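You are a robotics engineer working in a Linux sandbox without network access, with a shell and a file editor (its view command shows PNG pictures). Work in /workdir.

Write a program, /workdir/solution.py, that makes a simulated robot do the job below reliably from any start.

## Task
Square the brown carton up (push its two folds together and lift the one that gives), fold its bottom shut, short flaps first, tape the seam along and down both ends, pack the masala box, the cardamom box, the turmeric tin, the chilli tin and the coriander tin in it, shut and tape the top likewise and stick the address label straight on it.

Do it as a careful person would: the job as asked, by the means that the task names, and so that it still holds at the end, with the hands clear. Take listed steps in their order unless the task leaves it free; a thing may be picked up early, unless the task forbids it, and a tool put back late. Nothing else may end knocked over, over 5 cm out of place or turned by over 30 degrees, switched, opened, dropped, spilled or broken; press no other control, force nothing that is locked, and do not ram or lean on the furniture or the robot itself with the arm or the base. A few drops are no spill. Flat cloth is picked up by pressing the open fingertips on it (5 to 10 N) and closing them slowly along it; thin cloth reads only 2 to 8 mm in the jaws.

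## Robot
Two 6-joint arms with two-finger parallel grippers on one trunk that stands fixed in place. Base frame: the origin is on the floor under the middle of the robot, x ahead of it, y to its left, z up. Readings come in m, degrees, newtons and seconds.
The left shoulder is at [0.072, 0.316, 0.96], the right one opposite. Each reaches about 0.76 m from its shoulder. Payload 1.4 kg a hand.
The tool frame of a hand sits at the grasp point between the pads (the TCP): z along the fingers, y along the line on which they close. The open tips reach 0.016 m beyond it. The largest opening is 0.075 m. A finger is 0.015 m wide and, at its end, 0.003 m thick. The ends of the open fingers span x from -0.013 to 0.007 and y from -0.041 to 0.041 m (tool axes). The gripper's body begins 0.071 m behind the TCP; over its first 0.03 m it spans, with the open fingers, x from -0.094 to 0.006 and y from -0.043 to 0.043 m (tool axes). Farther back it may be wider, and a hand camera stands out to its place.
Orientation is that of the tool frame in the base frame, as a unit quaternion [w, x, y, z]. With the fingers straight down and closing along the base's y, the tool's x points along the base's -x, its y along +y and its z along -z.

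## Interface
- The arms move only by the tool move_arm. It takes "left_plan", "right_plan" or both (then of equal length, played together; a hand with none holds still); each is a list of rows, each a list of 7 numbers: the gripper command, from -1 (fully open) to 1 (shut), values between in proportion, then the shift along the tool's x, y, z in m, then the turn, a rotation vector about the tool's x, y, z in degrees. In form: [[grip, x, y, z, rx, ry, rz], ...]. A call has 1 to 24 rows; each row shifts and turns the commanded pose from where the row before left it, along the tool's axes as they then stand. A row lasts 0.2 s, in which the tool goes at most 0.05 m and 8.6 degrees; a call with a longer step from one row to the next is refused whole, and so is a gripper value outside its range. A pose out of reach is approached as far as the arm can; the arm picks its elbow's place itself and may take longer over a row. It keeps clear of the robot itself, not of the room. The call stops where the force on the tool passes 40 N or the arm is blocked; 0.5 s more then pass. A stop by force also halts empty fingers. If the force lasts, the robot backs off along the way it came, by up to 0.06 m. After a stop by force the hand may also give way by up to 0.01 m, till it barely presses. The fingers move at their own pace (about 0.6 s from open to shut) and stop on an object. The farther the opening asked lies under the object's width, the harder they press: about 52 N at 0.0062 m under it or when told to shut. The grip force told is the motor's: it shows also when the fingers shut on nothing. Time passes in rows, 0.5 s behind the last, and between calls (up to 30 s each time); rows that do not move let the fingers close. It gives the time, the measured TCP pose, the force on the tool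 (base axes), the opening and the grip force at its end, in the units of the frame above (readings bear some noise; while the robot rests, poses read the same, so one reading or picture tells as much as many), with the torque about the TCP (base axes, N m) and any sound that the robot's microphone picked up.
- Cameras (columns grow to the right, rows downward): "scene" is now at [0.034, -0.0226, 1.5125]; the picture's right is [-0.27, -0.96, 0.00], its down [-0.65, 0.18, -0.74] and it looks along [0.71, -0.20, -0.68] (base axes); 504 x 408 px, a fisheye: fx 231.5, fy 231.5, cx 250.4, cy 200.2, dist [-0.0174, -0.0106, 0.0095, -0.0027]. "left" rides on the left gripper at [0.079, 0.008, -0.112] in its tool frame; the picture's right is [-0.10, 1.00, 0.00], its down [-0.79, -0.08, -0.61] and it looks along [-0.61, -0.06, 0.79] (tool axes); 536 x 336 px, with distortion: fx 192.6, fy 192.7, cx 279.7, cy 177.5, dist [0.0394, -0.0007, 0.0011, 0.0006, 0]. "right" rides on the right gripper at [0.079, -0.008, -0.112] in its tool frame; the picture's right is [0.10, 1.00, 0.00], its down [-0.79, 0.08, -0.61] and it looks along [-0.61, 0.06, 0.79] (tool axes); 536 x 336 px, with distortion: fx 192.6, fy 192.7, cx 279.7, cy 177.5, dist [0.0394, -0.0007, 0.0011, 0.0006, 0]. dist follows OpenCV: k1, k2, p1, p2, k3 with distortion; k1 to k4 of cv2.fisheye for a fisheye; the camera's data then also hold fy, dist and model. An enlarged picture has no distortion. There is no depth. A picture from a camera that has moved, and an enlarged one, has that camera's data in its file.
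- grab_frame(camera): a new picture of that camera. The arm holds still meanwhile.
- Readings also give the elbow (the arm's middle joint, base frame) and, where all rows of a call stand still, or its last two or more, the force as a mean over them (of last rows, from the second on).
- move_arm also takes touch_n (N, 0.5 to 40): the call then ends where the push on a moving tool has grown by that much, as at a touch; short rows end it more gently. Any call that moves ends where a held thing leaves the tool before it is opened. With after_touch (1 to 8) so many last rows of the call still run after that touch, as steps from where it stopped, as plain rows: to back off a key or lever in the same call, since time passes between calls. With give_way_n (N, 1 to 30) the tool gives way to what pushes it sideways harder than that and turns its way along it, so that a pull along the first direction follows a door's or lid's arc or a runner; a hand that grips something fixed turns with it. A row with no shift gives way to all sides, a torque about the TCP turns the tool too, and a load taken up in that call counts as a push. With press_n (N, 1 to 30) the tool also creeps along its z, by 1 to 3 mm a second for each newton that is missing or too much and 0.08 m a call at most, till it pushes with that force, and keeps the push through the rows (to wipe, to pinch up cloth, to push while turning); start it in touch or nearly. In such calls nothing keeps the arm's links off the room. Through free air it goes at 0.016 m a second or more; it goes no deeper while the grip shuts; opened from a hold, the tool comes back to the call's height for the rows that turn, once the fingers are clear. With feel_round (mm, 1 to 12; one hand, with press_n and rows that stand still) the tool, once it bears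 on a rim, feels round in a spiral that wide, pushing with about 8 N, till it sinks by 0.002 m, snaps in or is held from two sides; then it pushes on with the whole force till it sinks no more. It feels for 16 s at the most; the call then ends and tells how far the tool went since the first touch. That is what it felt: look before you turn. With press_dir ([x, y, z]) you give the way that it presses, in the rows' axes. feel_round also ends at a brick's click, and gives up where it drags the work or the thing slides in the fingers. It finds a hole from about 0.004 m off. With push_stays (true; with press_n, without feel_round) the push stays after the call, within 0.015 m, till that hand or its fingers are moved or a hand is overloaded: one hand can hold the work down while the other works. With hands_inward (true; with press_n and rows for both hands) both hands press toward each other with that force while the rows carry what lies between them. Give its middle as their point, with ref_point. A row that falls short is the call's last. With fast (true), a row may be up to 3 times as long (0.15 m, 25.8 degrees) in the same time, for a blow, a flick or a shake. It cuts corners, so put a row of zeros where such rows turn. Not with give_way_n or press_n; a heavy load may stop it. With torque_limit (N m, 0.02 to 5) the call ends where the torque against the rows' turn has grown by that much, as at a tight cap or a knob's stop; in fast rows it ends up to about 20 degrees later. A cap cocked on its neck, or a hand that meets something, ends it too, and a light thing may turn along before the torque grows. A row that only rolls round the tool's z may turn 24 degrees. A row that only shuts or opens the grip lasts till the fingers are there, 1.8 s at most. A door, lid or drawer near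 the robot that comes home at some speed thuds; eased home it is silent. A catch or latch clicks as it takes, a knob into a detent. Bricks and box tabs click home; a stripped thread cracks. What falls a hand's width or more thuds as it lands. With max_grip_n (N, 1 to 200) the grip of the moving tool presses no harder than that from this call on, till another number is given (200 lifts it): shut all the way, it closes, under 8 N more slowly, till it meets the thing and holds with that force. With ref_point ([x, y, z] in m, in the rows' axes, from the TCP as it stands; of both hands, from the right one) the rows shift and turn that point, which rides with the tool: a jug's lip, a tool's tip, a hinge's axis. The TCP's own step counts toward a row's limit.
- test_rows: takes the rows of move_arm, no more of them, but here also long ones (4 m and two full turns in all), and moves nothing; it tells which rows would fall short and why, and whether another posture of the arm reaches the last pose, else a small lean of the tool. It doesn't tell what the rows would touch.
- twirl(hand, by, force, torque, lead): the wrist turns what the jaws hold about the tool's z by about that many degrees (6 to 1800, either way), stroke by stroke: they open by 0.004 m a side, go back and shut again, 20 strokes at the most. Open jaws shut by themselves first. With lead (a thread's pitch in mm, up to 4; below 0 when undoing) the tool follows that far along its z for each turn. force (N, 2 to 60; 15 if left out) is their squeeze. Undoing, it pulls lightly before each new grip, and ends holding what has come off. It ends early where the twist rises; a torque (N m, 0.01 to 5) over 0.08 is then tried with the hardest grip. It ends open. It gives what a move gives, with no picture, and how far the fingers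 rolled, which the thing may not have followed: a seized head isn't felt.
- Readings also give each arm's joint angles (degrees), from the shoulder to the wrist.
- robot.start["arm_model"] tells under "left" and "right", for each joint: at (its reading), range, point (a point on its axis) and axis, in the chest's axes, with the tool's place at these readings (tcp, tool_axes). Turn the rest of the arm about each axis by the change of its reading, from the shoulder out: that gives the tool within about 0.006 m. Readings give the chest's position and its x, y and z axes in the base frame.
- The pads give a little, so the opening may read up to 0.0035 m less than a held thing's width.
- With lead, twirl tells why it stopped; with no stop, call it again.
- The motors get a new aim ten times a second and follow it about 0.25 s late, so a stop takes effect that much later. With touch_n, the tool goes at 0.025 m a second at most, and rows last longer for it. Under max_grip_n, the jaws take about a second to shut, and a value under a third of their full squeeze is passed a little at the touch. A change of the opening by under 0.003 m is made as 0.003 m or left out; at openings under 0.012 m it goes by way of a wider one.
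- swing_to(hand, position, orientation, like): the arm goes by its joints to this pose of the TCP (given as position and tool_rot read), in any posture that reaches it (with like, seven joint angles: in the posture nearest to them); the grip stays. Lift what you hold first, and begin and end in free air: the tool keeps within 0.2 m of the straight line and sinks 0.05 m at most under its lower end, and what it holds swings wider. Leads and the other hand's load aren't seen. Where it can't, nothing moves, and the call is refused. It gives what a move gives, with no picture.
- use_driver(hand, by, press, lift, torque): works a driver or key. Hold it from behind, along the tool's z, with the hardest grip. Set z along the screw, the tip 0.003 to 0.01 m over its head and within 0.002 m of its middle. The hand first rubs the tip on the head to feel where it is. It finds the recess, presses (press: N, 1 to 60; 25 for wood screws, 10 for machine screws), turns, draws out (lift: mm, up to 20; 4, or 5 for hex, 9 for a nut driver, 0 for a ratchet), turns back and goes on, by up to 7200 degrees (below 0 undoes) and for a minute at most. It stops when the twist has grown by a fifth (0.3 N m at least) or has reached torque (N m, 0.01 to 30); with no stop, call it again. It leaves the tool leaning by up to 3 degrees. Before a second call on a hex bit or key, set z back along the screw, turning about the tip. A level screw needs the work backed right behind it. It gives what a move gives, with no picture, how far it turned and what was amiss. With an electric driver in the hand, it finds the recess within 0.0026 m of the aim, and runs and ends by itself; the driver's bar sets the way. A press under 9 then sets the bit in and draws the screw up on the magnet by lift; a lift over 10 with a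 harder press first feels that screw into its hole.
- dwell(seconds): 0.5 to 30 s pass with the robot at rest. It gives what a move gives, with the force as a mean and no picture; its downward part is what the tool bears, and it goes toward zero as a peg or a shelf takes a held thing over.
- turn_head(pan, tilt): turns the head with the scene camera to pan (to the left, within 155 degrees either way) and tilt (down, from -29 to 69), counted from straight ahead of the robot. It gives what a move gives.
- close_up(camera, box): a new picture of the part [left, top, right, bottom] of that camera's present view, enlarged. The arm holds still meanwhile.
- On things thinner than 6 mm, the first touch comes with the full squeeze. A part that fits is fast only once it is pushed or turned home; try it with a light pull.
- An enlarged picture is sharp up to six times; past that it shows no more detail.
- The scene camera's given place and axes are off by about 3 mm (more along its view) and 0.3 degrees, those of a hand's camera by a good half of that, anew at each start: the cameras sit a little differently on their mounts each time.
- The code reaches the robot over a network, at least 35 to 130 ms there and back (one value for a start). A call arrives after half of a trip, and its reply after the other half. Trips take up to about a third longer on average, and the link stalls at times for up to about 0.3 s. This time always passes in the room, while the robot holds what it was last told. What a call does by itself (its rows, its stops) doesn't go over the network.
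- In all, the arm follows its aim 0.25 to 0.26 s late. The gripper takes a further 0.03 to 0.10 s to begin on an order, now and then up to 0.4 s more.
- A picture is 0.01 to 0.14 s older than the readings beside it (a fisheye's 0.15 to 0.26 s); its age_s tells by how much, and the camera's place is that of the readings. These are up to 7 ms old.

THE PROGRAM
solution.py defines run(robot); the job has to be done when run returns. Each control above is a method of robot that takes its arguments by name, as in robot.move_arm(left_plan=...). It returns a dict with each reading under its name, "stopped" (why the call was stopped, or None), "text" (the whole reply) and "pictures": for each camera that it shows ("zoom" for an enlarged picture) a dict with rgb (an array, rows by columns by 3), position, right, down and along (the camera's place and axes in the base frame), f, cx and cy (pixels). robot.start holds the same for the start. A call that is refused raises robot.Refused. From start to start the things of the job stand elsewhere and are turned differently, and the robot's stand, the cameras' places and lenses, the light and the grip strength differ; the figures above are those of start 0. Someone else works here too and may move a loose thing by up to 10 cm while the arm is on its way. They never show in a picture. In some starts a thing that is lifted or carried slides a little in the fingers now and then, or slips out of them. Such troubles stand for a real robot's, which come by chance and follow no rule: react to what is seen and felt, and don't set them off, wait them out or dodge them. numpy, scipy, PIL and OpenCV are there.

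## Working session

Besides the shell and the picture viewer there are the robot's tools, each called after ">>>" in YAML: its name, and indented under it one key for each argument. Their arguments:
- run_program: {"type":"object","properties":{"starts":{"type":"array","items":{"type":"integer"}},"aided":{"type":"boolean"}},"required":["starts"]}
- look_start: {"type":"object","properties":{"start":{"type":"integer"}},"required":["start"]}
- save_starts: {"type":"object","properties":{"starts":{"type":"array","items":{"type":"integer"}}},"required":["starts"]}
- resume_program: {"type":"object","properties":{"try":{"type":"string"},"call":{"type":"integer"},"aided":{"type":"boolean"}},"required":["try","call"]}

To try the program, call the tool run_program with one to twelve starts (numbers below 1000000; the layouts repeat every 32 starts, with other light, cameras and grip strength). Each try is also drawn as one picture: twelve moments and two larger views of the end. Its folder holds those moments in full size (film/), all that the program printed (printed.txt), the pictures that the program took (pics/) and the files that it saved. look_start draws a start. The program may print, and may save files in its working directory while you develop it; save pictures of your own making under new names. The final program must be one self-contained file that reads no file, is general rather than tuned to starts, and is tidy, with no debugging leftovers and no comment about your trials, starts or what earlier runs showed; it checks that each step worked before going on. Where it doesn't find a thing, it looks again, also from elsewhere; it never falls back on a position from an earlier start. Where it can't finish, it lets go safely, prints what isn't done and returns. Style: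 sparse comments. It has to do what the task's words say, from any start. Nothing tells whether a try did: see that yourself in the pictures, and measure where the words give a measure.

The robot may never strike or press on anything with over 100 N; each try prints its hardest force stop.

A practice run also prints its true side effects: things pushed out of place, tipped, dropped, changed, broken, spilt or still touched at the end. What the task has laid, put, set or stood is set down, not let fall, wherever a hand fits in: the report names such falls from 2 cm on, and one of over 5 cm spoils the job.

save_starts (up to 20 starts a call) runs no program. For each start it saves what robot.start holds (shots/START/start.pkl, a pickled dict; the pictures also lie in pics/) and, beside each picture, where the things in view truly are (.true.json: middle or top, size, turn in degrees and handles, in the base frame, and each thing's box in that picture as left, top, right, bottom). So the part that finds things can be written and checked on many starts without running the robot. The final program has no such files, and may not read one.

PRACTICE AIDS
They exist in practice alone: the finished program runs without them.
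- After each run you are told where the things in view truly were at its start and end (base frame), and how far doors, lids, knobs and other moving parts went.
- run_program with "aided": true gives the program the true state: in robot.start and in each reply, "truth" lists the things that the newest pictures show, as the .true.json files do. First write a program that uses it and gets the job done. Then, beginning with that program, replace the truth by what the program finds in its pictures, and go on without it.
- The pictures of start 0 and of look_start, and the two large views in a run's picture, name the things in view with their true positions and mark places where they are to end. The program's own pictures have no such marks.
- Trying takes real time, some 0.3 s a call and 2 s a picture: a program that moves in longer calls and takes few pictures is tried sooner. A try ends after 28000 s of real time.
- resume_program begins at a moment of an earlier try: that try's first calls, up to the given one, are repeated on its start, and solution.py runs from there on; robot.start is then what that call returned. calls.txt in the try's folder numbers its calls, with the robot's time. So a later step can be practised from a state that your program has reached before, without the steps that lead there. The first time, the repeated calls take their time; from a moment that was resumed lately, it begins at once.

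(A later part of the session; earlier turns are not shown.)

```bash
cd /workdir/dev; sed -n 1000,1520p job.py
```

```text
            raise Failed('the short flaps do not fold')
        self.true_tube((20, 20, 0, 0))

    def flap_pose(self, arm, short, angle, face=1, force=0.0):
        """The shut fingertips on the flap of that arm's side, from outside (face 1) or from inside."""
        t, n = self.box.t, self.box.n
        inward = -arm.side * (t if short else n)
        aside = np.interp(angle, (0, 45), (0, 0.035)) * (arm.side > 0 and self.box.c[2] == RIM)
        hinge = self.box.c - (inward * LENGTH / 2 + 0.012 * n if short else inward * WIDTH / 2 + aside * t)
        if short and arm.side > 0:
            R = tool(-Z + np.interp(angle, (30, 120), (0.7, 0.45)) * inward, t)
        elif short:
            R = tool(-Z + np.interp(angle, (-30, 0, 120), (0.95, 0.75, 0.45)) * n, -n)
        else:
            R = tool(-Z + (0.8 * inward - 0.7 * t if arm.side > 0 else 0.6 * inward - 0.1 * t), t)
        s, c = sincos(angle)
        along, normal = s * inward + c * Z, face * (s * Z - c * inward)
        tip = hinge + 0.054 * along + 0.006 * normal
        if face * angle < 0:
            tip = hinge + FLAP * along - 0.02 * Z - 0.006 * face * inward
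        return fingertip(arm, tip, arm.leant(tip - 0.016 * R[:, 2], R, 2), -force * normal)

    def bar_pose(self, h):
        """The slanted back of the right fingers level over both short flaps."""
        R = rot(self.box.t, -5) @ tool(-Z - 0.79 * self.box.t, -self.box.t)
        return self.box.at(-0.058, -0.027, h) - R @ vec(-0.005, 0, 0.016), R, 1

    def reach_flaps(self, arms, short, angle, face=1):
        goal = {a: self.flap_pose(a, short, angle, face) for a in arms}
        over = {a: lifted(p, self.box.c[2] + 0.125) for a, (p, R, _) in goal.items()}
        self.travel({a: (over[a], a.leant(over[a], goal[a][1]), 1) for a in arms})
        self.settle(*arms, within=0.006)
        self.move({a: [goal[a]] for a in arms}, step=0.02)
        st(self, 'reached', *arms)  #D
        self.settle(*arms, within=0.005)

    def sweep(self, arms, short, start, end, face=1, force=0.0):
        angles = np.linspace(start, end, 2 + int(abs(end - start) / 15))[1:]
        self.move({a: [self.flap_pose(a, short, k, face, force) for k in angles] for a in arms}, step=0.016, rest=int(force > 0))

    def rise(self, *arms):
        self.move({a: [(p := lifted(a.cp, self.box.c[2] + 0.125), a.leant(p, a.cR))] for a in arms})

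    def fold_short(self):
        arms, start = (self.L, self.R), np.clip(min(self.flaps[:2]) - 22, -65, 3)
        self.reach_flaps(arms, True, start)
        self.sweep(arms, True, start, 125, force=2)
        tr(self, 'now', 'brown carton'), print('short', [self.box.local(a.tip).round(3) for a in arms])  #D
        self.sweep(arms, True, 125, 50)
        self.rise(*arms)
        tr(self, 'now', 'brown carton')  #D

    def press_home(self, *arms):
        """A finger that has missed its flap meets nothing at the rim."""
        self.sweep(arms, False, 75, 93, force=10)
        st(self, 'shut'), tr(self, 'now', 'brown carton')  #D
        if not all(a.p[2] - a.cp[2] > 0.007 for a in arms):
            self.sweep(arms, False, 93, 35)
            self.rise(*arms)
            raise Upset('a long flap has not gone home')

    def press_long(self):
        """Presses both long flaps home and lets them spring back."""
        arms = (self.L, self.R)
        self.press_home(*arms)
        self.sweep(arms, False, 93, 35)
        self.rise(*arms)
        self.blocks['carton'] = self.box.block(0.055, 0.01)
        self.rest()
        self.see_box(self.box.c[2], (90, 90, 50, 50))

    def nip(self, end):
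        """Squeezes a short flap flat against the inside of its wall, so that it springs back level."""
        R, Q = self.R, tool(-Z + 0.35 * self.box.n, -self.box.n)

        def straddle(h, gap=0.075, off=0.026):
            p = self.box.at(end * (LENGTH / 2 + 0.002 + off - gap / 2), -0.005, h) - 0.016 * Q[:, 2]
            return p, R.leant(p, Q, 3), opening(gap)

        self.travel({R: straddle(0.11)})
        self.go(R, *straddle(0.055))
        self.settle(R, within=0.003)
        for way in ((-0.014,), (-0.028, 0.066, 0.013), (-0.042, 0.06, 0.002)):
            self.go(R, *straddle(*way), step=0.012)
            st(self, 'astride', R)  #D
            if np.linalg.norm((R.p - R.cp) * (1, 1, 2)) > 0.03:
                self.go(R, *straddle(0.11), step=0.012)
                raise Upset('the fingers have caught on the rim')
        self.move({R: [straddle(-0.042, gap, 0) for gap in (0.045, 0.03, 0.018, 0.012)]}, max_grip_n=200, rest=2, strict=False)
        self.go(R, grip=opening(0.005), rest=2, strict=False)
        doubled = R.gap > 0.0062
        st(self, 'nip', R), print('squeeze', R.squeeze), tr(self, 'now', 'brown carton')  #D
        self.move({R: [straddle(-0.04, 0.03, 0), straddle(-0.03, 0.05, 0.004), straddle(0.01), straddle(0.11)]}, step=0.02)
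        tr(self, 'now', 'brown carton')  #D
        if not doubled:
            raise Upset('a short flap was missed')

    def fold_long(self):
        arms, start = (self.L, self.R), min(*self.flaps[2:], 30) - 22
        self.reach_flaps(arms, False, start)
        self.sweep(arms, False, start, 75, force=3)
        tr(self, 'now', 'brown carton'), print('long', [self.box.local(a.tip).round(3) for a in arms])  #D
        self.press_long()

    def tuck_short(self, flaps, mend):
        """Folds the short flaps in. If a finger misses, the other one shoves the carton."""
        for _ in range(4):
            before = vec(*self.box.c[:2], self.box.yaw)
            self.attempt(self.fold_short)
            self.see_box(self.box.c[2], flaps)
            if self.box_at(before, 0.02, 10) and self.flaps[0] > -8 and self.flaps[1] > 20:
                return
            print('AGAIN moved')  #D
            mend()
        raise Failed('the short flaps do not fold')

    def shut_short(self):
        """The short flaps have to lie level, or they jam the long ones."""
        self.tuck_short((50, 50, 0, 0), lambda: self.true_tube((50, 50, 0, 0), 1.5))
        for end in (-1, 1):
            self.on_box(self.nip, end)
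            self.on_box(self.rest)
            self.see_box(UPSIDE_RIM, (90, 90, 0, 0))
        self.true_tube((90, 90, 0, 0), 1.4)

    def shut_bottom(self):
        if not self.creased(2, (90, 90, 0, 0), 2):
            self.shut_short()
            self.creased(2, (90, 90, 0, 0), 2)
        if self.flaps[2] < 12 or not self.creased(3, (90, 90, 25, 0), 4):
            raise Failed('the long flaps do not fold')
        self.on_box(self.fold_long)

    def into_reach(self):
        self.place_box((*BENCH[:2], 148), 0.06, 8)

    def shut_top(self):
        self.into_reach()
        self.tuck_short((15, 15, *self.flaps[2:]), self.into_reach)
        self.flaps[:2] = 65
        self.on_box(self.fold_long_over)

    def raise_long(self, end):
        """Pushes the spread long flaps upright, both at once: one alone would slide the carton away."""
        arms, start = (self.L, self.R), np.clip(min(self.flaps[2:]) - 20, -65, end)
        self.reach_flaps(arms, False, start)
        self.sweep(arms, False, start, 10, force=3)
        st(self, 'raised'), tr(self, 'now', 'brown carton')  #D
        self.sweep(arms, False, 10, end)
        self.rise(self.R)

    def fold_long_over(self):
        """The goods stop the short flaps, so the right hand holds them down while the far flap goes over them."""
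        if -20 < self.flaps[2] <= 30:
            self.spread_long()
            self.rest()
            self.see_box(RIM, (65, 65, -38, -38))
        self.into_reach()
        if self.flaps[2] > 30:
            return self.fold_long()
        L, R, box = self.L, self.R, self.box
        start = -18
        self.raise_long(start)
        self.travel({R: self.bar_pose(0.1)})
        self.move({R: [self.bar_pose(0.05)]})
        self.settle(R)
        self.move({R: [self.bar_pose(-0.013)]}, step=0.012, rest=1)
        tr(self, 'now', 'brown carton')  #D
        self.sweep((L,), False, start, 54, force=3)
        st(self, 'long'), tr(self, 'now', 'brown carton')  #D
        self.move({R: [self.bar_pose(0.055)]}, step=0.025)
        self.move({R: [self.bar_pose(0.085), self.bar_pose(0.12)], L: [self.flap_pose(L, False, a, 1, 3) for a in (62, 75)]}, step=0.02)
        self.press_home(L)
        self.blocks['carton'] = box.block(0.07, 0.01)
        self.reach_flaps((R,), False, start)
        self.sweep((R,), False, start, 75, force=3)
        self.press_long()

    def pinch_way(self, arm, tips, inward):
        """The best way to hold the shut fingers while their tip goes along these points on a wall."""
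        ways = np.array([tool(-Z + k * inward + j * np.cross(Z, inward), yawed(a) @ X) for k in (0.5, 0.9) for j in (0, -0.7, 0.7) for a in range(0, 360, 30)])
        q, margin = zip(*(arm.chain.ik(tip - 0.016 * ways[:, :, 2], ways) for tip in tips))
        room = np.minimum(self.room(arm, q[0], 0), self.room(arm, q[-1], 0, ignore=('carton',)))
        return ways[np.argmax(np.minimum(np.min(margin, axis=0), 20) + 1000 * np.minimum(room, 0.012))]

    def steer_box(self, goal, on_the_spot):
        """Slides the closed carton toward the goal between two fingertips. To turn it on the spot, they push near opposite corners."""
        now, rim = vec(*self.box.c[:2], self.box.yaw), self.box.c[2]
        by = vec(*(goal[:2] - now[:2]) * (not on_the_spot), np.clip(wrap(goal[2] - now[2], 180), -65, 65))
        across = 90 if on_the_spot else 90 * round((80 - now[2] - by[2] / 2) / 90)
        across += 180 * (sincos(now[2] + by[2] / 2 + across + 30)[0] < 0)
        half, lever, squeeze = (WIDTH if across % 180 else LENGTH) / 2, 0.075 * np.sign(by[2]) * on_the_spot, 0.6 if on_the_spot else 8

        def out(arm, s):
            return arm.side * yawed(now[2] + s * by[2] + across) @ X

        def tip(arm, s, off=0.0):
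            return lifted(now + s * by, rim - 0.03) + (half + 0.003 + off) * out(arm, s) + lever * np.cross(Z, out(arm, s))

        hands = {a: self.pinch_way(a, [tip(a, 0, 0.02), tip(a, 0.5), tip(a, 1, 0.03)], -out(a, 0.5)) for a in (self.L, self.R)}

        def pinch(s, off=0.0, force=0.0):
            return {a: fingertip(a, tip(a, s, off), R, -force * out(a, s)) for a, R in hands.items()}

        self.travel(pinch(0, 0.035))
        self.settle(self.L, self.R, within=0.004)
        self.play(pinch(0, 0, squeeze), step=0.012)
        st(self, 'pinch'), tr(self, 'brown carton')  #D
        self.play(*(pinch(s, 0, squeeze) for s in np.linspace(0, 1, 6)[1:]), step=0.012, rest=1)
        st(self, 'steered'), tr(self, 'brown carton')  #D
        self.play(pinch(1, 0.035), step=0.018)
        self.note_box(vec(*(now + by), 0, *self.flaps), rim)

    def place_box(self, goal, within, degrees, suits=lambda: True):
        for _ in range(6):
            if self.box_at(goal, within, degrees) and suits():
                return
            flaps = self.flaps
            self.attempt(self.steer_box, np.array(goal), self.box_at(goal, min(within, 0.03), 90) and suits())
            self.see_box(self.box.c[2], flaps, (*self.box.c[:2], goal[2]), 90)
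        if not self.box_at(goal, 1.6 * within, 1.6 * degrees):
            raise Failed('the carton could not be slid into its place')

    def make_room(self):
        """Slides the carton away from the fallen gun."""
        if self.box is not None and self.box.c[1] < 0.07:
            self.place_box((0.41, 0.125, self.box.yaw), 0.03, 20)
            return True

    def clamp(self, centre, yaw, roll, force=0.0, off=0.0):
        """The open left fingertips and the shut right ones on the long walls, rolled with the carton."""
        n = yawed(yaw - 90) @ X
        left, right = (centre + s * (WIDTH / 2 + 0.0015 + off) * n for s in (1, -1))
        Rl, Rr = tool(rot(n, roll - 82) @ -Z - n, -n), tool(rot(n, roll - 58) @ -Z + n, n) @ rot(Z, -90)
        return {self.L: (*self.L.loaded(left - Rl @ (0.005, 0, 0.016), Rl, (-force * n, left)), opening(0.066)),
                self.R: (*self.R.loaded(right - Rr @ (0, 0, 0.017), Rr, (force * n, right)), 1)}

    def roll_over(self):
        """Takes the carton between the hands and lays it on its far end, the open side toward the robot."""
        self.place_box((BENCH[0] + 0.01, BENCH[1], 154), 0.03, 13)
        box, yaw = self.box, 168
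        ahead, n = -yawed(yaw) @ X, yawed(yaw - 90) @ X
        middle, foot = box.at(h=-0.002 - HEIGHT / 2), vec(max(0.325, self.edge + 0.025), 0.035, TABLE)

        def rolled(angle):
            return foot + rot(n, angle) @ ((FLAP + HEIGHT / 2) * Z - (LENGTH / 2 + 0.002) * ahead)

        self.travel(self.clamp(middle, box.yaw, 0, 0, 0.04))
        self.play(self.clamp(middle, box.yaw, 0, 0, 0.02), step=0.02)
        self.settle(self.L, self.R)
        self.play(*(self.clamp(middle, box.yaw, 0, *k) for k in ((1, -0.003), (CLAMP_FORCE, 0))), step=0.006, turn=2, rest=1)
        st(self, 'clamp'), tr(self, 'brown carton'), print('slack', (self.L.tip - self.R.tip) @ box.n - WIDTH)  #D
        for s, h in ((0, 0.048), (0.25, 0.07), (0.5, 0.083), (0.75, 0.083), (1, 0.06)):
            aloft = lifted(middle + (rolled(70) - middle) * s, middle[2] + h), box.yaw + (yaw - box.yaw) * s, 70 * s
            self.play(self.clamp(*aloft, CLAMP_FORCE), step=0.012, turn=4)
            print('   tips', [mm(Box(*aloft[0][:2], aloft[1], aloft[0][2]).local(a.tip)) for a in (self.L, self.R)]), tr(self, 'brown carton')  #D
            if np.linalg.norm(self.L.tip - self.R.tip) < WIDTH - 0.018:
                self.play(self.clamp(*aloft, 0, 0.05), step=0.012)
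                raise Upset('the carton has slipped from between the hands')
        self.play(*(self.clamp(rolled(a), yaw, a, CLAMP_FORCE) for a in (70, 80, 90)), step=0.012, turn=4)
        self.play(*(self.clamp(rolled(90), yaw, 85, 0, off) for off in (0.025, 0.045)), step=0.012)
        self.note_upended(vec(*(foot + (FLAP + HEIGHT) / 2 * ahead)[:2], yaw - 180))
        print('lying', self.lying)  #D
        st(self, 'rolled'), tr(self, 'now', 'brown carton')  #D

    def note_upended(self, pose):
        self.lying, self.blocks['carton'] = pose, [slab(pose, (FLAP + HEIGHT, WIDTH + 0.005, LENGTH + 0.005))]

    def stand_upright(self):
        goal = Box(*BENCH, RIM)
        edge = lifted(self.lying, TABLE + LENGTH + 0.002) - yawed(self.lying[2]) @ X * (FLAP + HEIGHT) / 2
        self.stand_up(edge, self.lying[2], goal.at(-LENGTH / 2, 0, FLAP + 0.02))
        self.set_down(goal.at(-LENGTH / 2, 0, FLAP), heading(-goal.t))

    def posture(self, pic):
        """The outline is much the same in all three postures; the top is taped, plain or open."""
        pic.ignore(self.whole, self.drawings)
        shut, lying = find_box(pic, vec(*BENCH), UPSIDE_RIM, (90, 90, 90, 90), 90), find_upended(pic, vec(self.edge + 0.14, 0.02, -12))
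        if shut is not None and np.median(tape_along(pic, shut, UPSIDE_RIM)) > 0.12:
            self.note_box(shut, UPSIDE_RIM)
            return 'upside down'
        if lying is not None and evenly_lit(pic, placed([CORNERS * (0.15, 0.12, 0)], lying, TABLE + LENGTH)):
            self.note_upended(lying)
            return 'on end'
        if (upright := find_box(pic, vec(*BENCH), RIM, (0, 0, 0, 0), 90)) is not None:
            self.note_box(upright, RIM)
            return 'upright'

    def turn_over(self):
        posture = 'upside down'
        for _ in range(8):
            self.attempt(self.stand_upright if posture == 'on end' else self.roll_over)
            posture = self.search('the carton', WIDE_LOOKS, self.posture)
            print('POSTURE', posture)  #D
            if posture == 'upright':
                return
        raise Failed('the carton could not be turned over')

    def bend_out(self, arms, short, start):
        """Bending a flap far also softens its crease."""
        self.sweep(arms, short, start, -77, -1, 1)
        self.settle(*arms, within=0.008)
        st(self, 'spread'), tr(self, 'now', 'brown carton')  #D
        for a in arms:
            a.untrim()
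        self.sweep(arms, short, -77, -10, -1)

    def spread_long(self):
        arms = (self.L, self.R)
        self.reach_flaps(arms, False, 22, -1)
        self.bend_out(arms, False, 22)
        self.rise(*arms)
        self.blocks['carton'] = self.box.block(0.07, 0.11)

    def spread_short(self):
        """The right flap gives way first. Its finger then holds the carton by the wall while the left flap is bent on."""
        L, R = arms = self.L, self.R
        self.reach_flaps(arms, True, 22, -1)
        self.sweep(arms, True, 22, -88, -1, 1)
        st(self, 'spread'), tr(self, 'now', 'brown carton')  #D
        self.sweep(arms, True, -88, 0, -1)
        tr(self, 'now', 'brown carton')  #D
        self.move({R: [(R.cp + s * self.box.t + h * Z,) for s, h in ((0.07, 0), (0.07, -0.07), (0, -0.07))]}, step=0.016)
        self.bend_out((L,), True, 0)
        self.rise(*arms)

    def spread_flaps(self):
        self.true_tube((0, 0, 0, 0))
        for step in (self.spread_long, self.spread_short, self.rest):
            self.on_box(step)
        self.see_box(RIM, (-38, -38, -38, -38))


TAPING = ((0.435, 0.008, 152.0), (0.43, 0.0, 147.0), (0.423, -0.008, 142.0))
WALL, OVER, TAIL = LENGTH / 2 + 0.014, 0.012, -0.04


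class Taper(Folder):
    """Steers the gun's roller in the seam's plane: s along the seam, h over the top, with the handle leant ahead."""

    def gun_pose(self, s, h, lean, along=0.0, onto=0.0):
        box, (sin, cos) = self.box, sincos(lean)
        G = np.column_stack([-Z * cos - box.t * sin, Z * sin - box.t * cos, -box.n])
        r = box.at(*(self.shift + (s, 0.0008 * abs(along), h)))
        return self.R.loaded(r + G @ (self.grip[0] - ROLLER), G @ self.grip[1], (along * box.t - onto * Z, r), (5 * Z, r - G @ (0.12, -0.05, 0)))

    def roll(self, *way, step=0.01):
        self.move({self.R: [self.gun_pose(*w) for w in way]}, step=step, turn=4, rest=1, strict=False)
        at = self.box.local(self.on_gun(ROLLER)) - self.shift
        if way[-1][3:4] != (-1.5,) or 'snap' in self.heard: print('roll', mm(way[-1][:2]), *way[-1][2:], 'at', mm(at), 'F', mm(self.box.local(self.box.c + self.R.force) / 1000), gunerr(self), self.last.get('heard', ''))  #D
        self.R.trim = self.R.trim - 0.5 * at[1] * self.box.n
        return at

    def hover(self, s, h, lean):
        at = self.roll((s, h, lean), step=0.015)
        self.R.trim = self.R.trim - (at[0] - s) * self.box.t - 0.6 * (at[2] - h) * Z

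    def sight_roller(self):
        """The arm bends, so the roller is not where its readings put it. A touch on the table and a look tell where it is."""
        R, box = self.R, self.box
        self.shift = vec(0, -0.16, TABLE + OVER - box.c[2])
        self.travel({R: self.gun_pose(-0.06, 0.04, 0)})
        self.check_grip()
        self.roll((-0.06, 0.025, 0))
        self.move({R: [self.gun_pose(-0.06, -0.035, 0)]}, step=0.004, touch_n=7, strict=False)
        high = np.clip(TABLE + OVER - self.on_gun(ROLLER)[2] - 0.002, -0.02, 0.02)
        print('touch', mm([high]), gunerr(self))  #D
        self.roll((-0.06, 0.04, 0))
        read, strip = self.on_gun(ROLLER), self.on_gun(STRIP)
        pic = self.look(read + 0.04 * Z, 60).ignore(self.whole, self.drawings)
        pic.free *= pic.mask([read + CORNERS * 0.085]) > pic.mask(box_shape((*box.c[:2], box.yaw, 0, *self.flaps), box.c[2]))
        tape = 2 * np.clip(pic.warm / 0.1 - 0.5, 0, 1) * pic.coloured(-25, 65, 0) - 1
        off = pic.fit(tape, lambda x: [strip + x], [(a, b, high) for a in (-0.015, 0, 0.015) for b in (-0.015, 0, 0.015)], (0.004, 0.004, 0), 3)
        print('sight', mm(box.local(box.c + off)), round(pic.share(tape, [strip + off]), 2), gunerr(self))  #D
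        if pic.share(tape, [strip + off]) < 0.2 or np.linalg.norm(off) > 0.045:
            raise Upset('the roller is not to be seen')
        self.shift = -box.local(box.c + off)

    def check_grip(self):
        if self.gun_slid():
            raise Upset('the tape gun has slid in the fingers')

    def pin(self, at, R, gap, force, above):
        L, p = self.L, at - 0.014 * R[:, 2]
        self.travel({L: (p + above * Z, R, opening(gap))})
        self.settle(L)
        push = 0.3 * force
        for _ in range(4):
            self.move({L: [L.loaded(p, R, (-push * Z, p))]}, step=0.01, rest=2)
            if L.force[2] > force - 3:
                break
            push += min(0.8 * (force - L.force[2]), 8)
        st(self, 'pin', L)  #D

    def unpin(self, aside):
        self.go(self.L, self.L.p + 0.055 * Z + aside, self.L.R, step=0.015)

    def is_shut(self):
        self.see_box(self.box.c[2], (90, 90, 90, 90))
        raised = flaps_raised(self.picture, (*self.box.c[:2], self.box.yaw), self.box.c[2])
        print('raised', np.round(raised, 2))  #D
        return max(raised) < 0.3

    def hold_shut(self):
        """The open left hand presses both long flaps down."""
        before = vec(*self.box.c[:2], self.box.yaw)
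        for aside in (0, -0.009, 0.009):
            self.pin(self.box.at(0.06, aside, 0.006), tool(-Z - 0.6 * self.box.t, self.box.t), 0.075, 24, 0.08)
            shut = self.is_shut()
            if not self.box_at(before, 0.025, 8):
                raise Upset('the carton has slid away')
            if shut:
                return
            self.unpin(0.03 * Z)
        raise Upset('the long flaps cannot be held down')

    def start_tape(self):
        """Rolls up the far end and over its edge. The tape rips off its roll if it has taken."""
        self.travel({self.R: self.gun_pose(-0.15, 0.02, 0)})
        self.check_grip()
        for aside in (0, 0.011, -0.022):
            self.shift[1] += aside
            self.roll((-0.15, 0.02, 0), (-0.15, -0.028, 0), step=0.015)
            self.hover(-0.15, TAIL, 0)
            self.heard = []
            self.roll((-WALL, TAIL, 0, 9, -1))
            wall = self.roll((-WALL, -0.028, 0, 9, -1))[0]
            self.roll((-WALL, -0.014, 0, 9, -2), (-WALL, -0.008, 0, 1, -1))
            self.roll((-WALL, 0.022, 5, 0, -1))
            if 'rip' in self.heard:
                self.shift[0] += np.clip(wall + WALL - 0.028, 0, 0.02)
                self.heard = []
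                return self.land_roller()
        raise Upset('the tape does not take')

    def land_roller(self):
        """Sets the roller on the top right at its edge: the tape tears if the roller skips much of it."""
        self.hover(-0.114, 0.024, 12)
        for s in (-0.105, -0.094, -0.083):
            self.roll((s, 0.022, 12))
            if (high := self.roll((s, OVER, 12, 1, 7))[2] - OVER) > -0.007:
                self.shift[2] += high
                return
            self.roll((-WALL, 0.024, 12))
        raise Upset('the roller does not find the top')

    def press_on(self, s, lean):
        at = self.roll((s, OVER, lean, 1, 7))
        if at[0] < s - 0.04 or abs(at[1]) > 0.025:
            raise Upset('the roller has left the seam')
        return at

    def end_tape(self):
        """Rolls on till the roller drops over the near edge, then down that end, and tips the gun back till its blade cuts."""
        self.shift[2] += self.press_on(0.065, 54)[2] - OVER
        top = self.press_on(0.08, 54)[2]
        for s in np.arange(0.089, 0.16, 0.009):
            if (at := self.press_on(s, 54))[2] < top - 0.0045:
                break
        self.shift[0] += 0.7 * (at[0] - WALL)
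        h = -0.016
        at = self.roll((WALL, h, 54, -7, 1))
        whole = 'snap' not in self.heard
        for _ in range(4):
            if at[2] > TAIL + 0.007:
                h += max(TAIL + 0.003 - at[2], -0.016)
                at = self.roll((WALL, h, 54, -7, 1))
        self.heard = []
        for lean in range(54, 13, -5):
            self.roll((WALL, h, lean, -1.5))
            if 'snap' in self.heard:
                break
        self.tape_ran = whole and 'snap' in self.heard
        self.roll((0.145, TAIL, lean), (0.145, 0.05, 10), step=0.015)

    def card_room(self, box):
        return outside(box.at(-0.209, 0, 0.065), *self.blocks['card'][0]) - 0.06

    def has_room_to_tape(self):
        """The gun's roll starts close to the card, and its handle ends close to the left shoulder."""
        return self.card_room(self.box) > -0.015 and np.linalg.norm((self.box.at(0.36) - self.L.chain.base)[:2]) > 0.11

    def place_to_tape(self):
        goal = next((k for k in TAPING if self.card_room(Box(*k, self.box.c[2])) > 0.015), TAPING[-1])
        self.place_box(goal, 0.03, 6, self.has_room_to_tape)

    def lay_tape(self):
        self.tape_ran = False
        self.place_to_tape()
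        self.bring_gun(self.park)
        self.place_to_tape()
        self.take_gun(TAPE_GRIP)
        self.sight_roller()
        self.hold_shut()
        box = self.box
        self.start_tape()
        self.press_on(-0.05, 15)
        self.unpin(0.02 * box.t)
        self.pin(box.at(0, 0.06, 0.004), tool(-Z - 1.4 * box.n - 0.55 * box.t, -Z), 0.04, 20, 0.03)
        self.press_on(0.02, 34)
        self.end_tape()
        self.unpin(0.03 * box.n)
        self.rest(self.L)
        self.lay_gun(self.park)

    def taped(self):
        shut = self.is_shut()
        box, pic = self.box, self.picture
        richer = tape_along(pic, (*box.c[:2], box.yaw), box.c[2])
        tail, *sides = [pic.share(pic.sat - pic.hue / 60, [box.at(LENGTH / 2, w, -0.034) + CORNERS * (0, 0.016, 0.012) @ yawed(-box.yaw)]) for w in (0, -0.052, 0.052)]
        print('taped', np.round(richer, 2), round(tail - np.mean(sides), 2))  #D
        return shut and self.tape_ran and min(richer) > max(0.08, 0.45 * np.median(richer)) and tail - np.mean(sides) > 0.06

    def tape_seam(self):
        self.until(self.taped, 'the seam is not taped', self.lay_tape, tries=6)


PACKET_SLOTS = ((-0.057, -0.033, 22), (-0.057, 0.033, 22))
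TIN_SLOTS = ((0.074, -0.033, 3), (0.074, 0.033, 3), (0.019, 0, 15))
```

```bash
cd /workdir/dev; sed -n 1520,1730p job.py; cat main.py; cat e1.py; cat mk.sh
```

```text
class Packer(Taper):
    def free_slot(self, name):
        """Place along and across the carton, and pitch of the hand, with room for the thing and the fingers."""
        size = GOODS[name][0]
        slots = np.array([(s + a, w + b, pitch, 0.01 * k + np.hypot(a, b)) for k, (s, w, pitch) in enumerate(TIN_SLOTS if size is TIN else PACKET_SLOTS)
                          for a in np.arange(-0.006, 0.031, 0.003) * -np.sign(s - 0.03) for b in np.arange(-0.036, 0.037, 0.003)])
        slots = slots[(np.abs(slots[:, 0]) < 0.105 - size[0] / 2) & (np.abs(slots[:, 1]) < 0.0365)]
        outline = np.vstack([(RING if size is TIN else CORNERS) * size, [(-0.008, k * (size[1] / 2 + 0.004), 0) for k in (-1, 0, 1)]])
        points = self.box.c + (slots[:, None, :2] + outline[:, :2]) @ np.array([self.box.t, self.box.n])
        points[..., 2] = TABLE + 0.018
        room = np.min([np.ones(len(slots))] + [outside(points, *k).min(1) for blocks in self.inside.values() for k in blocks], axis=0)
        k = np.argmin(slots[:, 3] + 12 * np.maximum(0.004 - room, 0))
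        print('slot', name, mm(slots[k, :2]), mm([room[k]]))  #D
        return (*slots[k, :2], int(slots[k, 2]))

    def sight_held(self, name, hang):
        L = self.L
        ahead = find_held(self.look(L.p, 50), name, vec(*L.p[:2], self.box.yaw), L.p[2] - hang)
        if ahead is None:
            raise Upset(f'the {name} is not to be seen in the hand')
        print('held', mm((ahead, 0)), thing(self, name) and mm(self.box.local(np.array(thing(self, name)['centre'])) - self.box.local(L.p)))  #D
        return np.clip(ahead, -0.015, 0.022)

    def pack_one(self, name):
        L, box = self.L, self.box
        s, w, pitch = self.free_slot(name)
        self.see_goods(name)
        pitches = sorted(range(0, pitch + 11, 4), key=lambda a: abs(a - pitch))
        if (way := self.grasp(name, pitches)) is None:
            self.set_aside(name, BENCH_ZONES)
            self.rest()
            self.see_goods(name)
            if (way := self.grasp(name, pitches)) is None:
                raise Failed(f'the {name} cannot be taken upright')
        self.pick(name, way)
        R = rot(box.t, -250 * w) @ yawed(box.yaw + 180) @ rot(Y, -pitch) @ down()
        hang = GRASP_Z - TABLE + 0.00025 * pitch
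        spot = lifted(box.at(s, w), TABLE + 0.011 + hang)
        inward = lifted(box.c - spot, 0) * 0.25
        over = spot + inward + 0.165 * Z
        self.travel({L: (over, L.leant(over, R, 8))})
        self.go(L, spot + inward + 0.11 * Z, R, step=0.02)
        self.settle(L)
        spot = spot - self.sight_held(name, hang) * box.t
        self.move({L: [(spot + inward + 0.055 * Z, R), (spot + 0.045 * Z,)]}, step=0.015)
        self.put(spot, L.gap + 0.012)
        intrue(self, name, s, w)  #D
        self.move({L: [(spot + 0.045 * Z,), (spot + inward + 0.11 * Z,), (over, L.leant(over, R, 8))]}, step=0.025)

    def packed(self, name):
        self.see_box(RIM, np.maximum(self.flaps, -38))
        for other in {name, *self.inside}:
            overturned = other == name and self.goods[name][3] == OVERTURNED
            if (pose := find_packed(self.picture, other, (*self.box.c[:2], self.box.yaw), RIM, overturned)) is not None:
                self.inside[other] = goods_blocks(other, pose)
        return name in self.inside

    def pack(self):
        self.inside = {}
        for name in GOODS:
            self.until(partial(self.packed, name), f'the {name} is not in the carton', self.pack_one, name)
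            del self.goods[name]
            self.blocks.pop(name, None)


ASIDE = -0.022
PINCHES = [(pitch, skew, side) for pitch in (45, 40, 35, 30) for skew in (0, 15, -15, 30, 38) for side in (1, -1)]
PEEL = vec(-0.04, 0, 0.09)


def pinch_pose(tip, yaw, pitch, skew=0, side=1):
    """Jaws that close on a level sheet, with their ends at tip. Skew and the camera's side leave the plane of the pads as it is."""
    R = yawed(yaw) @ rot(Y, 90 - pitch) @ yawed(skew * side) @ tool(X, side * Y)
    return tip - 0.016 * R[:, 2], R


class Job(Packer):
    def return_gun(self):
        self.bring_gun(self.gun_home)

    def turn_box(self):
        self.place_box((*BENCH[:2], 208), 0.03, 7)

    def label_end(self, depth, pinch):
        return pinch_pose(lifted(self.label, LABEL_Z) - (LABEL[0] / 2 - depth) * yawed(self.label[2]) @ X, self.label[2], *pinch)

    def pinch_worth(self, pinch):
        pitch, skew, side = pinch
        p, Q = self.label_end(0.013, pinch)
        poses = [(p + d, Q) for d in (0, -0.04 * Q[:, 2], yawed(self.label[2]) @ PEEL)] + [pinch_pose(self.box.at(0.04, ASIDE, 0.03), self.box.yaw - 180, 58, skew, side)]
        q, margin = self.R.chain.ik(*map(np.array, zip(*poses)))
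        ease = min(margin.min() / 7, self.room(self.R, q, 0.045, ignore=('feeder', 'carton')).min() / 0.012, 1)
        return ease - (45 - pitch) / 40 - abs(skew) / 200 + side / 20

    def pinch_label(self, middle, depth):
        """Closes the right fingers on the end that juts from the feeder; that bends it upward."""
        R = self.R
        aim, Q = self.label_end(depth, self.pinch)
        self.travel({R: (aim - 0.04 * Q[:, 2], Q, opening(0.045))})
        self.settle(R)
        seen = find_label_near(self.without_arms(self.glance(R), 0.001), self.label)
        print('label hover', seen is not None and mm((seen - middle) @ yawed(self.label[2])))  #D
        if seen is None or np.linalg.norm(seen - middle) > 0.028:
            raise Upset('the label has been moved')
        self.move({R: [(aim + seen - middle - back * Q[:, 2],) for back in (0.02, 0)]}, step=0.01)
        self.settle(R)
        self.go(R, grip=opening(0.014), max_grip_n=200, strict=False)
        self.go(R, R.cp + 0.01 * Z, grip=1, rest=3, strict=False)
        st(self, 'label', R)  #D
        return R.gap < 0.008

    def peel_label(self):
        """The label is too thin to show in the opening, so only a look tells whether it has come along."""
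        R = self.R
        self.see_feeder()
        middle, self.pinch = lifted(self.label, LABEL_Z), max(PINCHES, key=self.pinch_worth)
        print('pinch', self.pinch, round(self.pinch_worth(self.pinch), 2))  #D
        if not (self.pinch_label(middle, 0.013) or self.pinch_label(middle, 0.007)):
            raise Upset('the fingers close on the feeder')
        clear = R.p + yawed(self.label[2]) @ PEEL
        if self.go(R, clear, step=0.012, strict=False):
            self.go(R, clear, step=0.012)
        st(self, 'peeled', R)  #D
        R.load = np.array([[x, 0, z, 0.015] for x in (-0.025, 0.025) for z in (0.03, 0.06, 0.1)])
        self.travel({R: self.label_hold(-0.02, 0.11)})
        st(self, 'carried', R)  #D
        if find_label(self.look(middle), lambda p: np.linalg.norm(p - middle) < 0.05) is not None:
            R.let_go()
            raise Upset('the label has stayed on its feeder')

    def take_label(self):
        self.persist(self.peel_label, review=lambda: len(self.R.load))

    def label_hold(self, ahead, h):
        return pinch_pose(self.box.at(-ahead, ASIDE, h), self.box.yaw - 180, 58, *self.pinch[1:])

    def aim_label(self):
        """Steers the hanging label over its place, by sight."""
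        R, box = self.R, self.box
        p, Q = self.label_hold(-0.02, 0.11)
        self.travel({R: (p, Q)})
        self.settle(R)
        edge = box.at(0.0293, ASIDE, 0.116)
        for _ in range(4):
            pic = self.look(box.at(0, ASIDE, 0.05), 45)
            pic.free[:] = 1 - (self.card_in(pic) > pic.mask(box_shape((*box.c[:2], box.yaw, 0, 90, 90, 90, 90), RIM)))
            seen = find_held_label(pic, edge, box.yaw - 180)
            tr(self, 'address label')  #D
            if seen is None:
                raise Upset('the label is not in the hand')
            off, turned = lifted(seen - edge, 0), seen[2] - box.yaw + 180
            if np.linalg.norm(off) < 0.007 and abs(turned) < 2:
                return
            R.trim, R.twist = R.trim - off, yawed(-turned) @ R.twist
            self.go(R, rest=1)

    def dab(self, at, force, gap=0.0):
        """The left fingertips press on the top."""
        Q = tool(-Z - 0.6 * self.box.n, self.box.n)
        return (*fingertip(self.L, at, Q, -force * Z)[:2], opening(gap))

    def press_label(self, s, w):
        over = self.dab(self.box.at(s, w, 0.045), 0, 0.03)
        self.travel({self.L: over})
        self.settle(self.L)
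        self.move({self.L: [self.dab(self.box.at(s, w, 0.002), 8, 0.03)]}, step=0.008, rest=1)
        st(self, 'dab', self.L)  #D
        return over

    def lay_label(self):
        """The free end lands first and the left hand presses it on; then the right hand lets go."""
        L, R, box = self.L, self.R, self.box
        self.aim_label()
        for way in ((-0.02, 0.075), (-0.021, 0.062), (-0.03, 0.048), (-0.039, 0.035), (-0.044, 0.024)):
            self.move({R: [self.label_hold(*way)]}, step=0.008, rest=1)
        over = self.press_label(-0.028, ASIDE)
        R.let_go()
        self.go(R, R.cp + 0.006 * Z, grip=opening(0.015))
        self.go(R, R.cp + 0.04 * box.t, step=0.006)
        self.go(R, R.cp + 0.03 * box.t + 0.05 * Z)
        self.rest(R)
        self.move({L: [over]}, step=0.015)

    def see_label(self):
        self.persist(self.rest)
        self.see_box(RIM, (90, 90, 90, 90))
        pose, fits = find_stuck_label(self.picture, vec(*self.box.at(0, ASIDE)[:2], self.box.yaw), RIM + 0.003)
        s, w, _ = self.box.local(pose)
        print('label', mm((s, w)), round(wrap(pose[2] - self.box.yaw, 180), 1), round(fits, 2)), tr(self, 'address label', 'brown carton')  #D
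        if fits < 0.6:
            raise Failed('the label is not on the carton')
        return s, w, wrap(pose[2] - self.box.yaw, 180)

    def stick_label(self):
        self.persist(self.lay_label, review=lambda: not len(self.R.load))
        s, w, _ = self.see_label()
        self.persist(lambda: [self.move({self.L: [self.press_label(s + d, w)]}, step=0.015) for d in (0.038, 0, -0.038)])
        if abs(self.see_label()[2]) > 8:
            raise Failed('the label is askew')

    def give_up(self):
        for last in (self.back_off, *(partial(self.set_down_here, a) for a in (self.L, self.R) if len(a.load)), self.rest):
            with suppress(Failed, Upset, self.robot.Refused):
                last()


def run(robot):
    job = Job(robot)
    steps = [('square the carton up', (job.survey, job.square, job.park_gun, job.stand_tube)),
             ('fold its bottom shut', (job.crease_flaps, job.shut_short, job.shut_bottom)),
             ('tape the bottom', (job.tape_seam,)),
             ('pack the goods', (job.turn_over, job.spread_flaps, job.pack)),
             ('fold the top shut', (job.shut_top,)),
             ('tape the top', (job.tape_seam,)),
             ('put the tape gun back', (job.return_gun,)),
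             ('stick the label on', (job.turn_box, job.take_label, job.stick_label))]
    while steps:
        try:
            for part in steps[0][1]:
                part()
        except Exception as trouble:
            print(f'Stopped: {trouble}. Not done: {", ".join(name for name, _ in steps)}.')
            return job.give_up()
        steps.pop(0)
    print('The carton is packed, taped and labelled.')
ALL = ['survey', 'square', 'park_gun', 'stand_tube', 'crease_flaps', 'shut_short', 'shut_bottom', 'tape_seam', 'turn_over', 'spread_flaps', 'pack', 'shut_top', 'tape_seam2', 'return_gun', 'turn_box', 'take_label', 'stick_label']
def run(robot):
    stages(Job(robot), ALL, LAST)
#!/bin/bash
cd /workdir/dev; cat base.py see.py job.py dbg.py "$@" > /workdir/solution.py; python3 -m py_compile /workdir/solution.py; python3 -m pyflakes /workdir/solution.py 2>/dev/null
```

```bash
cd /workdir; ./lg2 148 142 turn_over 70 | cut -c1-260; ls runs/148_start142 | head -5; ls runs/148_start142/*.pkl | grep mark
```

```text
== turn_over @509 t=1121 cpu=100
 spread l t1144 502,132,869 e 3,-2,-1 F 1,-4,6 
 spread r t1144 356,-110,867 e -5,-6,-5 F 1,2,1 
 T: bc 472,85/-30 btf=-82 ftf=-72
 spread l t1162 301,74,872 e 22,-20,10 F 0,0,10 
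 spread r t1162 560,-88,866 e 0,6,6 F -4,-1,4 
 T: bc 467,96/-33 btf=-42 ltf=-42 rtf=-80
 T: bc 435,120/-34 btf=-42 ftf=-37 ltf=-20 rtf=-44
 spread l t1171 281,91,872 e 1,-2,0 F 0,0,-3 
 spread r t1171 513,-60,840 e 1,0,0 F -5,-2,0 
 T: bc 360,171,797/-38/94 btf=-40 ftf=-36 ltf=-20 rtf=-47
seen box 306,103 145,0,-27,-43,-53,-43 err -7,-8 2.9 94
== spread_flaps @541 t=1190 cpu=105
 inside masala box 1,-1,0 -2 3
seen box 309,98 143,0,-27,-47,-37,-48 err -5,-3 1.9 94
 inside cardamom box 6,-4,-1 -1 0
seen box 321,99 142,0,-21,-43,-50,-38 err -2,-5 1.1 90
 TIGHT route left [ 0.033 -0.067 -0.067] pack_one
 inside turmeric tin -3,-9,-14 22 10
seen box 310,96 140,0,-23,-46,-49,-43 err -9,-6 3.0 97
AGAIN the turmeric tin is not in the carton
FAILED pack one of the goods is not to be seen
 T: bc 372,158,800/-43/97 ltf=-14
calls.txt
film
film.png
log.txt
mark_028_survey.pkl
runs/148_start142/mark_028_survey.pkl
runs/148_start142/mark_083_square.pkl
runs/148_start142/mark_098_park_gun.pkl
runs/148_start142/mark_115_stand_tube.pkl
runs/148_start142/mark_164_crease_flaps.pkl
runs/148_start142/mark_204_shut_short.pkl
runs/148_start142/mark_243_shut_bottom.pkl
runs/148_start142/mark_476_tape_seam.pkl
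runs/148_start142/mark_509_turn_over.pkl
runs/148_start142/mark_541_spread_flaps.pkl
```

```bash
cd /workdir; ./lg2 148 170 shut_bottom 130 '^roll' | cut -c1-240
```

```text
== shut_bottom @249 t=551 cpu=51
 pinch l t562 485,85,899 e 14,21,-9 F 7,13,4 
 pinch r t562 428,-73,909 e -14,-19,-11 F -10,-15,6 
 T: bc 496,74,866/155
 steered l t564 470,65,899 e 28,17,-7 F 9,10,3 
 steered r t564 380,-76,906 e -19,-19,-17 F 0,-9,4 
 T: bc 480,51,866/141
seen box 423,-8 142,0,90,90,45,52 err -5,1 0.0 90
seen box 426,-8 142,0,90,90,48,49 err -2,2 -0.2 90
gun hover (([ 1., -1., 0.]), (-0.0))
 gun r t593 329,-226,768 e 1,0,1 F -2,-1,4 gap 21.8
 [t=603.9] STOP stopped in row 17 (right hand): the held thing left the tool
UPSET lay_tape stopped in row 17 (right hand): the held thing left the tool; the commanded pose is now the measured one
seen box 440,8 150,0,90,90,90,90 err 0,0 0.8 90
raised [0.91 0.76]
taped [ 0.02 0.04 0.05 -0. 0.11 0.04 -0.04] -0.01
AGAIN the seam is not taped
 pinch l t623 538,45,898 e -1,-1,-2 F 7,0,0 
 pinch r t623 332,-29,902 e -1,-3,-1 F -1,-3,0 
 T: bc 485,65,866/146
 steered l t625 541,31,903 e 0,-1,3 F -7,2,0 
 steered r t625 329,-14,902 e -2,-2,-1 F -3,-3,0 
 T: bc 493,57,866/138
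seen box 440,8 142,0,90,90,90,90 err -2,7 4.0 90
seen box 440,2 138,0,90,90,90,90 err -2,2 -0.4 90
fallen [ 0.408 -0.123 137.9 -22.2 -105. 0. ] [ 1.09 0.77 -0.56]
tilt gun 16 [ 0.38 -0.24 -20. 0. -30. 0. ] 143,-47,29 [ 0.24 0.97 -0. ]
fallen [ 0.421 -0.135 137.55 -21.5 -111. 0. ] [ 0. 0.9 -0.37]
fallen hover 0,0,0
 gun r t655 315,-51,891 e 1,4,1 F -2,-1,1 
UPSET move_gun the tape gun was missed
fallen [ 0.388 -0.134 -3.9 70.5 -63. 0. ] [ 0.89 0.57 -0.49]
AGAIN the tape gun is not in its place
tilt gun 24 [ 0.38 -0.24 -20. 0. 30. 0. ] -50,-18,29 [ 0.82 -0.57 0. ]
fallen [ 0.368 -0.122 -16.5 65.6 -66.75 0. ] [-1.5 1.12 -0.57]
fallen hover 0,0,0
 gun r t686 386,-144,929 e 1,-2,2 F 0,1,1 
UPSET move_gun the tape gun was missed
fallen [ 0.387 -0.135 -3.7 70.5 -62.25 0. ] [ 0.89 0.57 -0.52]
AGAIN the tape gun is not in its place
tilt gun 24 [ 0.38 -0.24 -20. 0. 30. 0. ] -50,-18,29 [ 0.82 -0.57 0. ]
fallen [ 0.368 -0.123 -17. 65.25 -70.5 0. ] [-1.5 1.13 -0.56]
fallen hover 0,0,0
 gun r t720 386,-143,930 e 1,0,3 F -1,-1,1 
UPSET move_gun the tape gun was missed
fallen [ 0.386 -0.135 -4.9 70.85 -64.5 0. ] [ 0.9 0.55 -0.56]
AGAIN the tape gun is not in its place
tilt gun 24 [ 0.38 -0.24 -20. 0. 30. 0. ] -50,-18,29 [ 0.82 -0.57 0. ]
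fallen [ 0.369 -0.123 -17.5 65.25 -69. 0. ] [-1.5 1.1 -0.58]
fallen hover 0,0,0
 gun r t756 386,-144,932 e 2,-1,5 F -1,-1,1 
UPSET move_gun the tape gun was missed
fallen [ 0.386 -0.135 -5.6 71.2 -66. 0. ] [ 0.87 0.54 -0.54]
AGAIN the tape gun is not in its place
tilt gun 23 [ 0.38 -0.24 -20. 0. 30. 0. ] -50,-18,29 [ 0.82 -0.57 0. ]
fallen [ 0.368 -0.123 -17.85 65.6 -72. 0. ] [-1.5 1.11 -0.56]
fallen hover 0,0,0
 gun r t789 387,-140,931 e 2,2,4 F -1,-2,1 
UPSET move_gun the tape gun was missed
fallen [ 0.388 -0.135 -4.7 69.8 -61.5 0. ] [ 0.86 0.58 -0.52]
AGAIN the tape gun is not in its place
tilt gun 25 [ 0.38 -0.24 -20. 0. 30. 0. ] -50,-18,29 [ 0.82 -0.57 0. ]
 LACK route right 9 take_fallen_gun
fallen [ 0.367 -0.121 -18. 64.05 -73.5 0. ] [-1.5 1.14 -0.57]
fallen hover 0,0,0
 gun r t826 386,-144,930 e 1,-1,4 F -1,0,1 
UPSET move_gun the tape gun was missed
fallen [ 0.426 -0.151 150. -22.6 -96. 0. ] [ 1.12 0.55 -0.41]
AGAIN the tape gun is not in its place
tilt gun 21 [ 0.38 -0.3 220. 0. -30. 0. ] -70,-18,29 [-0.34 0.94 -0. ]
fallen [ 0.424 -0.152 148.7 -24.9 -87. 0.006] [ 1.25 1.09 -0.65]
fallen hover 2,0,-9
 gun r t851 485,-186,786 e 0,1,1 F -2,-1,2 gap 35.6
 laid r t863 423,-249,798 e -1,-6,7 F -3,0,2 gap 34.0
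AGAIN the tape gun is not in its place
gun move [ 0.369 -0.304 226.275] [ 0.375 -0.24 -40. ] 1 -6.97 1.0
gun hover (([-1., -2., 0.]), (1.6))
 gun r t891 418,-230,766 e 2,1,0 F -2,-1,2 gap 21.8
 laid r t912 307,-209,773 e 9,-10,8 F -1,0,2 gap 21.8
gun hover (([1., 1., 0.]), (0.5))
 gun r t943 336,-236,767 e -1,2,0 F -1,0,3 gap 21.8
 [t=951.9] STOP stopped in row 12 (right hand): the held thing left the tool
UPSET lay_tape stopped in row 12 (right hand): the held thing left the tool; the commanded pose is now the measured one
seen box 411,21 147,0,90,90,90,90 err -1,0 0.0 90
raised [0.91 0.18]
taped [ 0.02 0.03 0.04 0.04 0.1 0.04 -0.04] 0.01
AGAIN the seam is not taped
 TIGHT route left [ 0.084 -0.005 -0.005] steer_box
 pinch l t972 451,99,898 e 24,19,-7 F 8,12,4 
 pinch r t972 368,-47,906 e -21,-19,-18 F -10,-16,5 
 T: bc 459,87,866/146
 steered l t973 473,65,900 e 31,18,-3 F 2,11,0 
 steered r t973 375,-69,906 e -24,-13,-18 F -5,-5,3 
 T: bc 482,54,869/137/91
seen box 423,-8 142,0,90,90,90,90 err -4,1 2.0 90
seen box 427,-8 140,0,90,90,90,90 err 0,0 -0.1 90
fallen [ 0.568 -0.172 166.7 -40.4 -58.5 0. ] [-1.5 0.34 -0.23]
fallen [ 0.562 -0.195 333.7 49.9 -90. 0.01 ] [-1.5 0.32 0.25]
FAILED tape_seam the tape gun is not to be seen
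 T: bc 476,50,866/140
```

```bash
cd /workdir; ls runs/148_start170 | grep png | tail -50 | tr '\n' ' '; tail -30 runs/148_start170/printed.txt | cut -c1-300; ls runs/148_start170 | grep -v "^p[0-9]"; ls runs/148_start170/pics | tail -5
```

```text
p015_pick.png p016_pick.png p017_pick.png p018_see_flat.png p019_see_tube.png p020_see_tube.png p021_see_gun.png p022_take_gun.png p023_see_gun.png p024_see_tube.png p025_stands.png p026_see_box.png p027_see_box.png p028_see_box.png p029_see_box.png p030_see_box.png p031_see_box.png p032_see_box.png p033_see_box.png p034_see_box.png p035_see_box.png p036_see_gun.png p037_take_gun.png p038_in_hand.png p039_see_box.png p040_see_box.png p041_see_gun.png p042_take_fallen_gun.png p043_see_gun.png p044_take_fallen_gun.png p045_see_gun.png p046_take_fallen_gun.png p047_see_gun.png p048_take_fallen_gun.png p049_see_gun.png p050_take_fallen_gun.png p051_see_gun.png p052_take_fallen_gun.png p053_see_gun.png p054_take_fallen_gun.png p055_see_gun.png p056_take_gun.png p057_see_gun.png p058_take_gun.png p059_in_hand.png p060_see_box.png p061_see_box.png p062_see_gun.png p063_see_gun.png p064_stages.png FAILED tape_seam the tape gun is not to be seen
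calls.txt
film
film.png
log.txt
mark_027_survey.pkl
mark_102_square.pkl
mark_117_park_gun.pkl
mark_133_stand_tube.pkl
mark_171_crease_flaps.pkl
mark_209_shut_short.pkl
mark_249_shut_bottom.pkl
pics
printed.txt
solution.py
459_zoom.png
460_zoom.json
460_zoom.png
461_zoom.json
461_zoom.png
```

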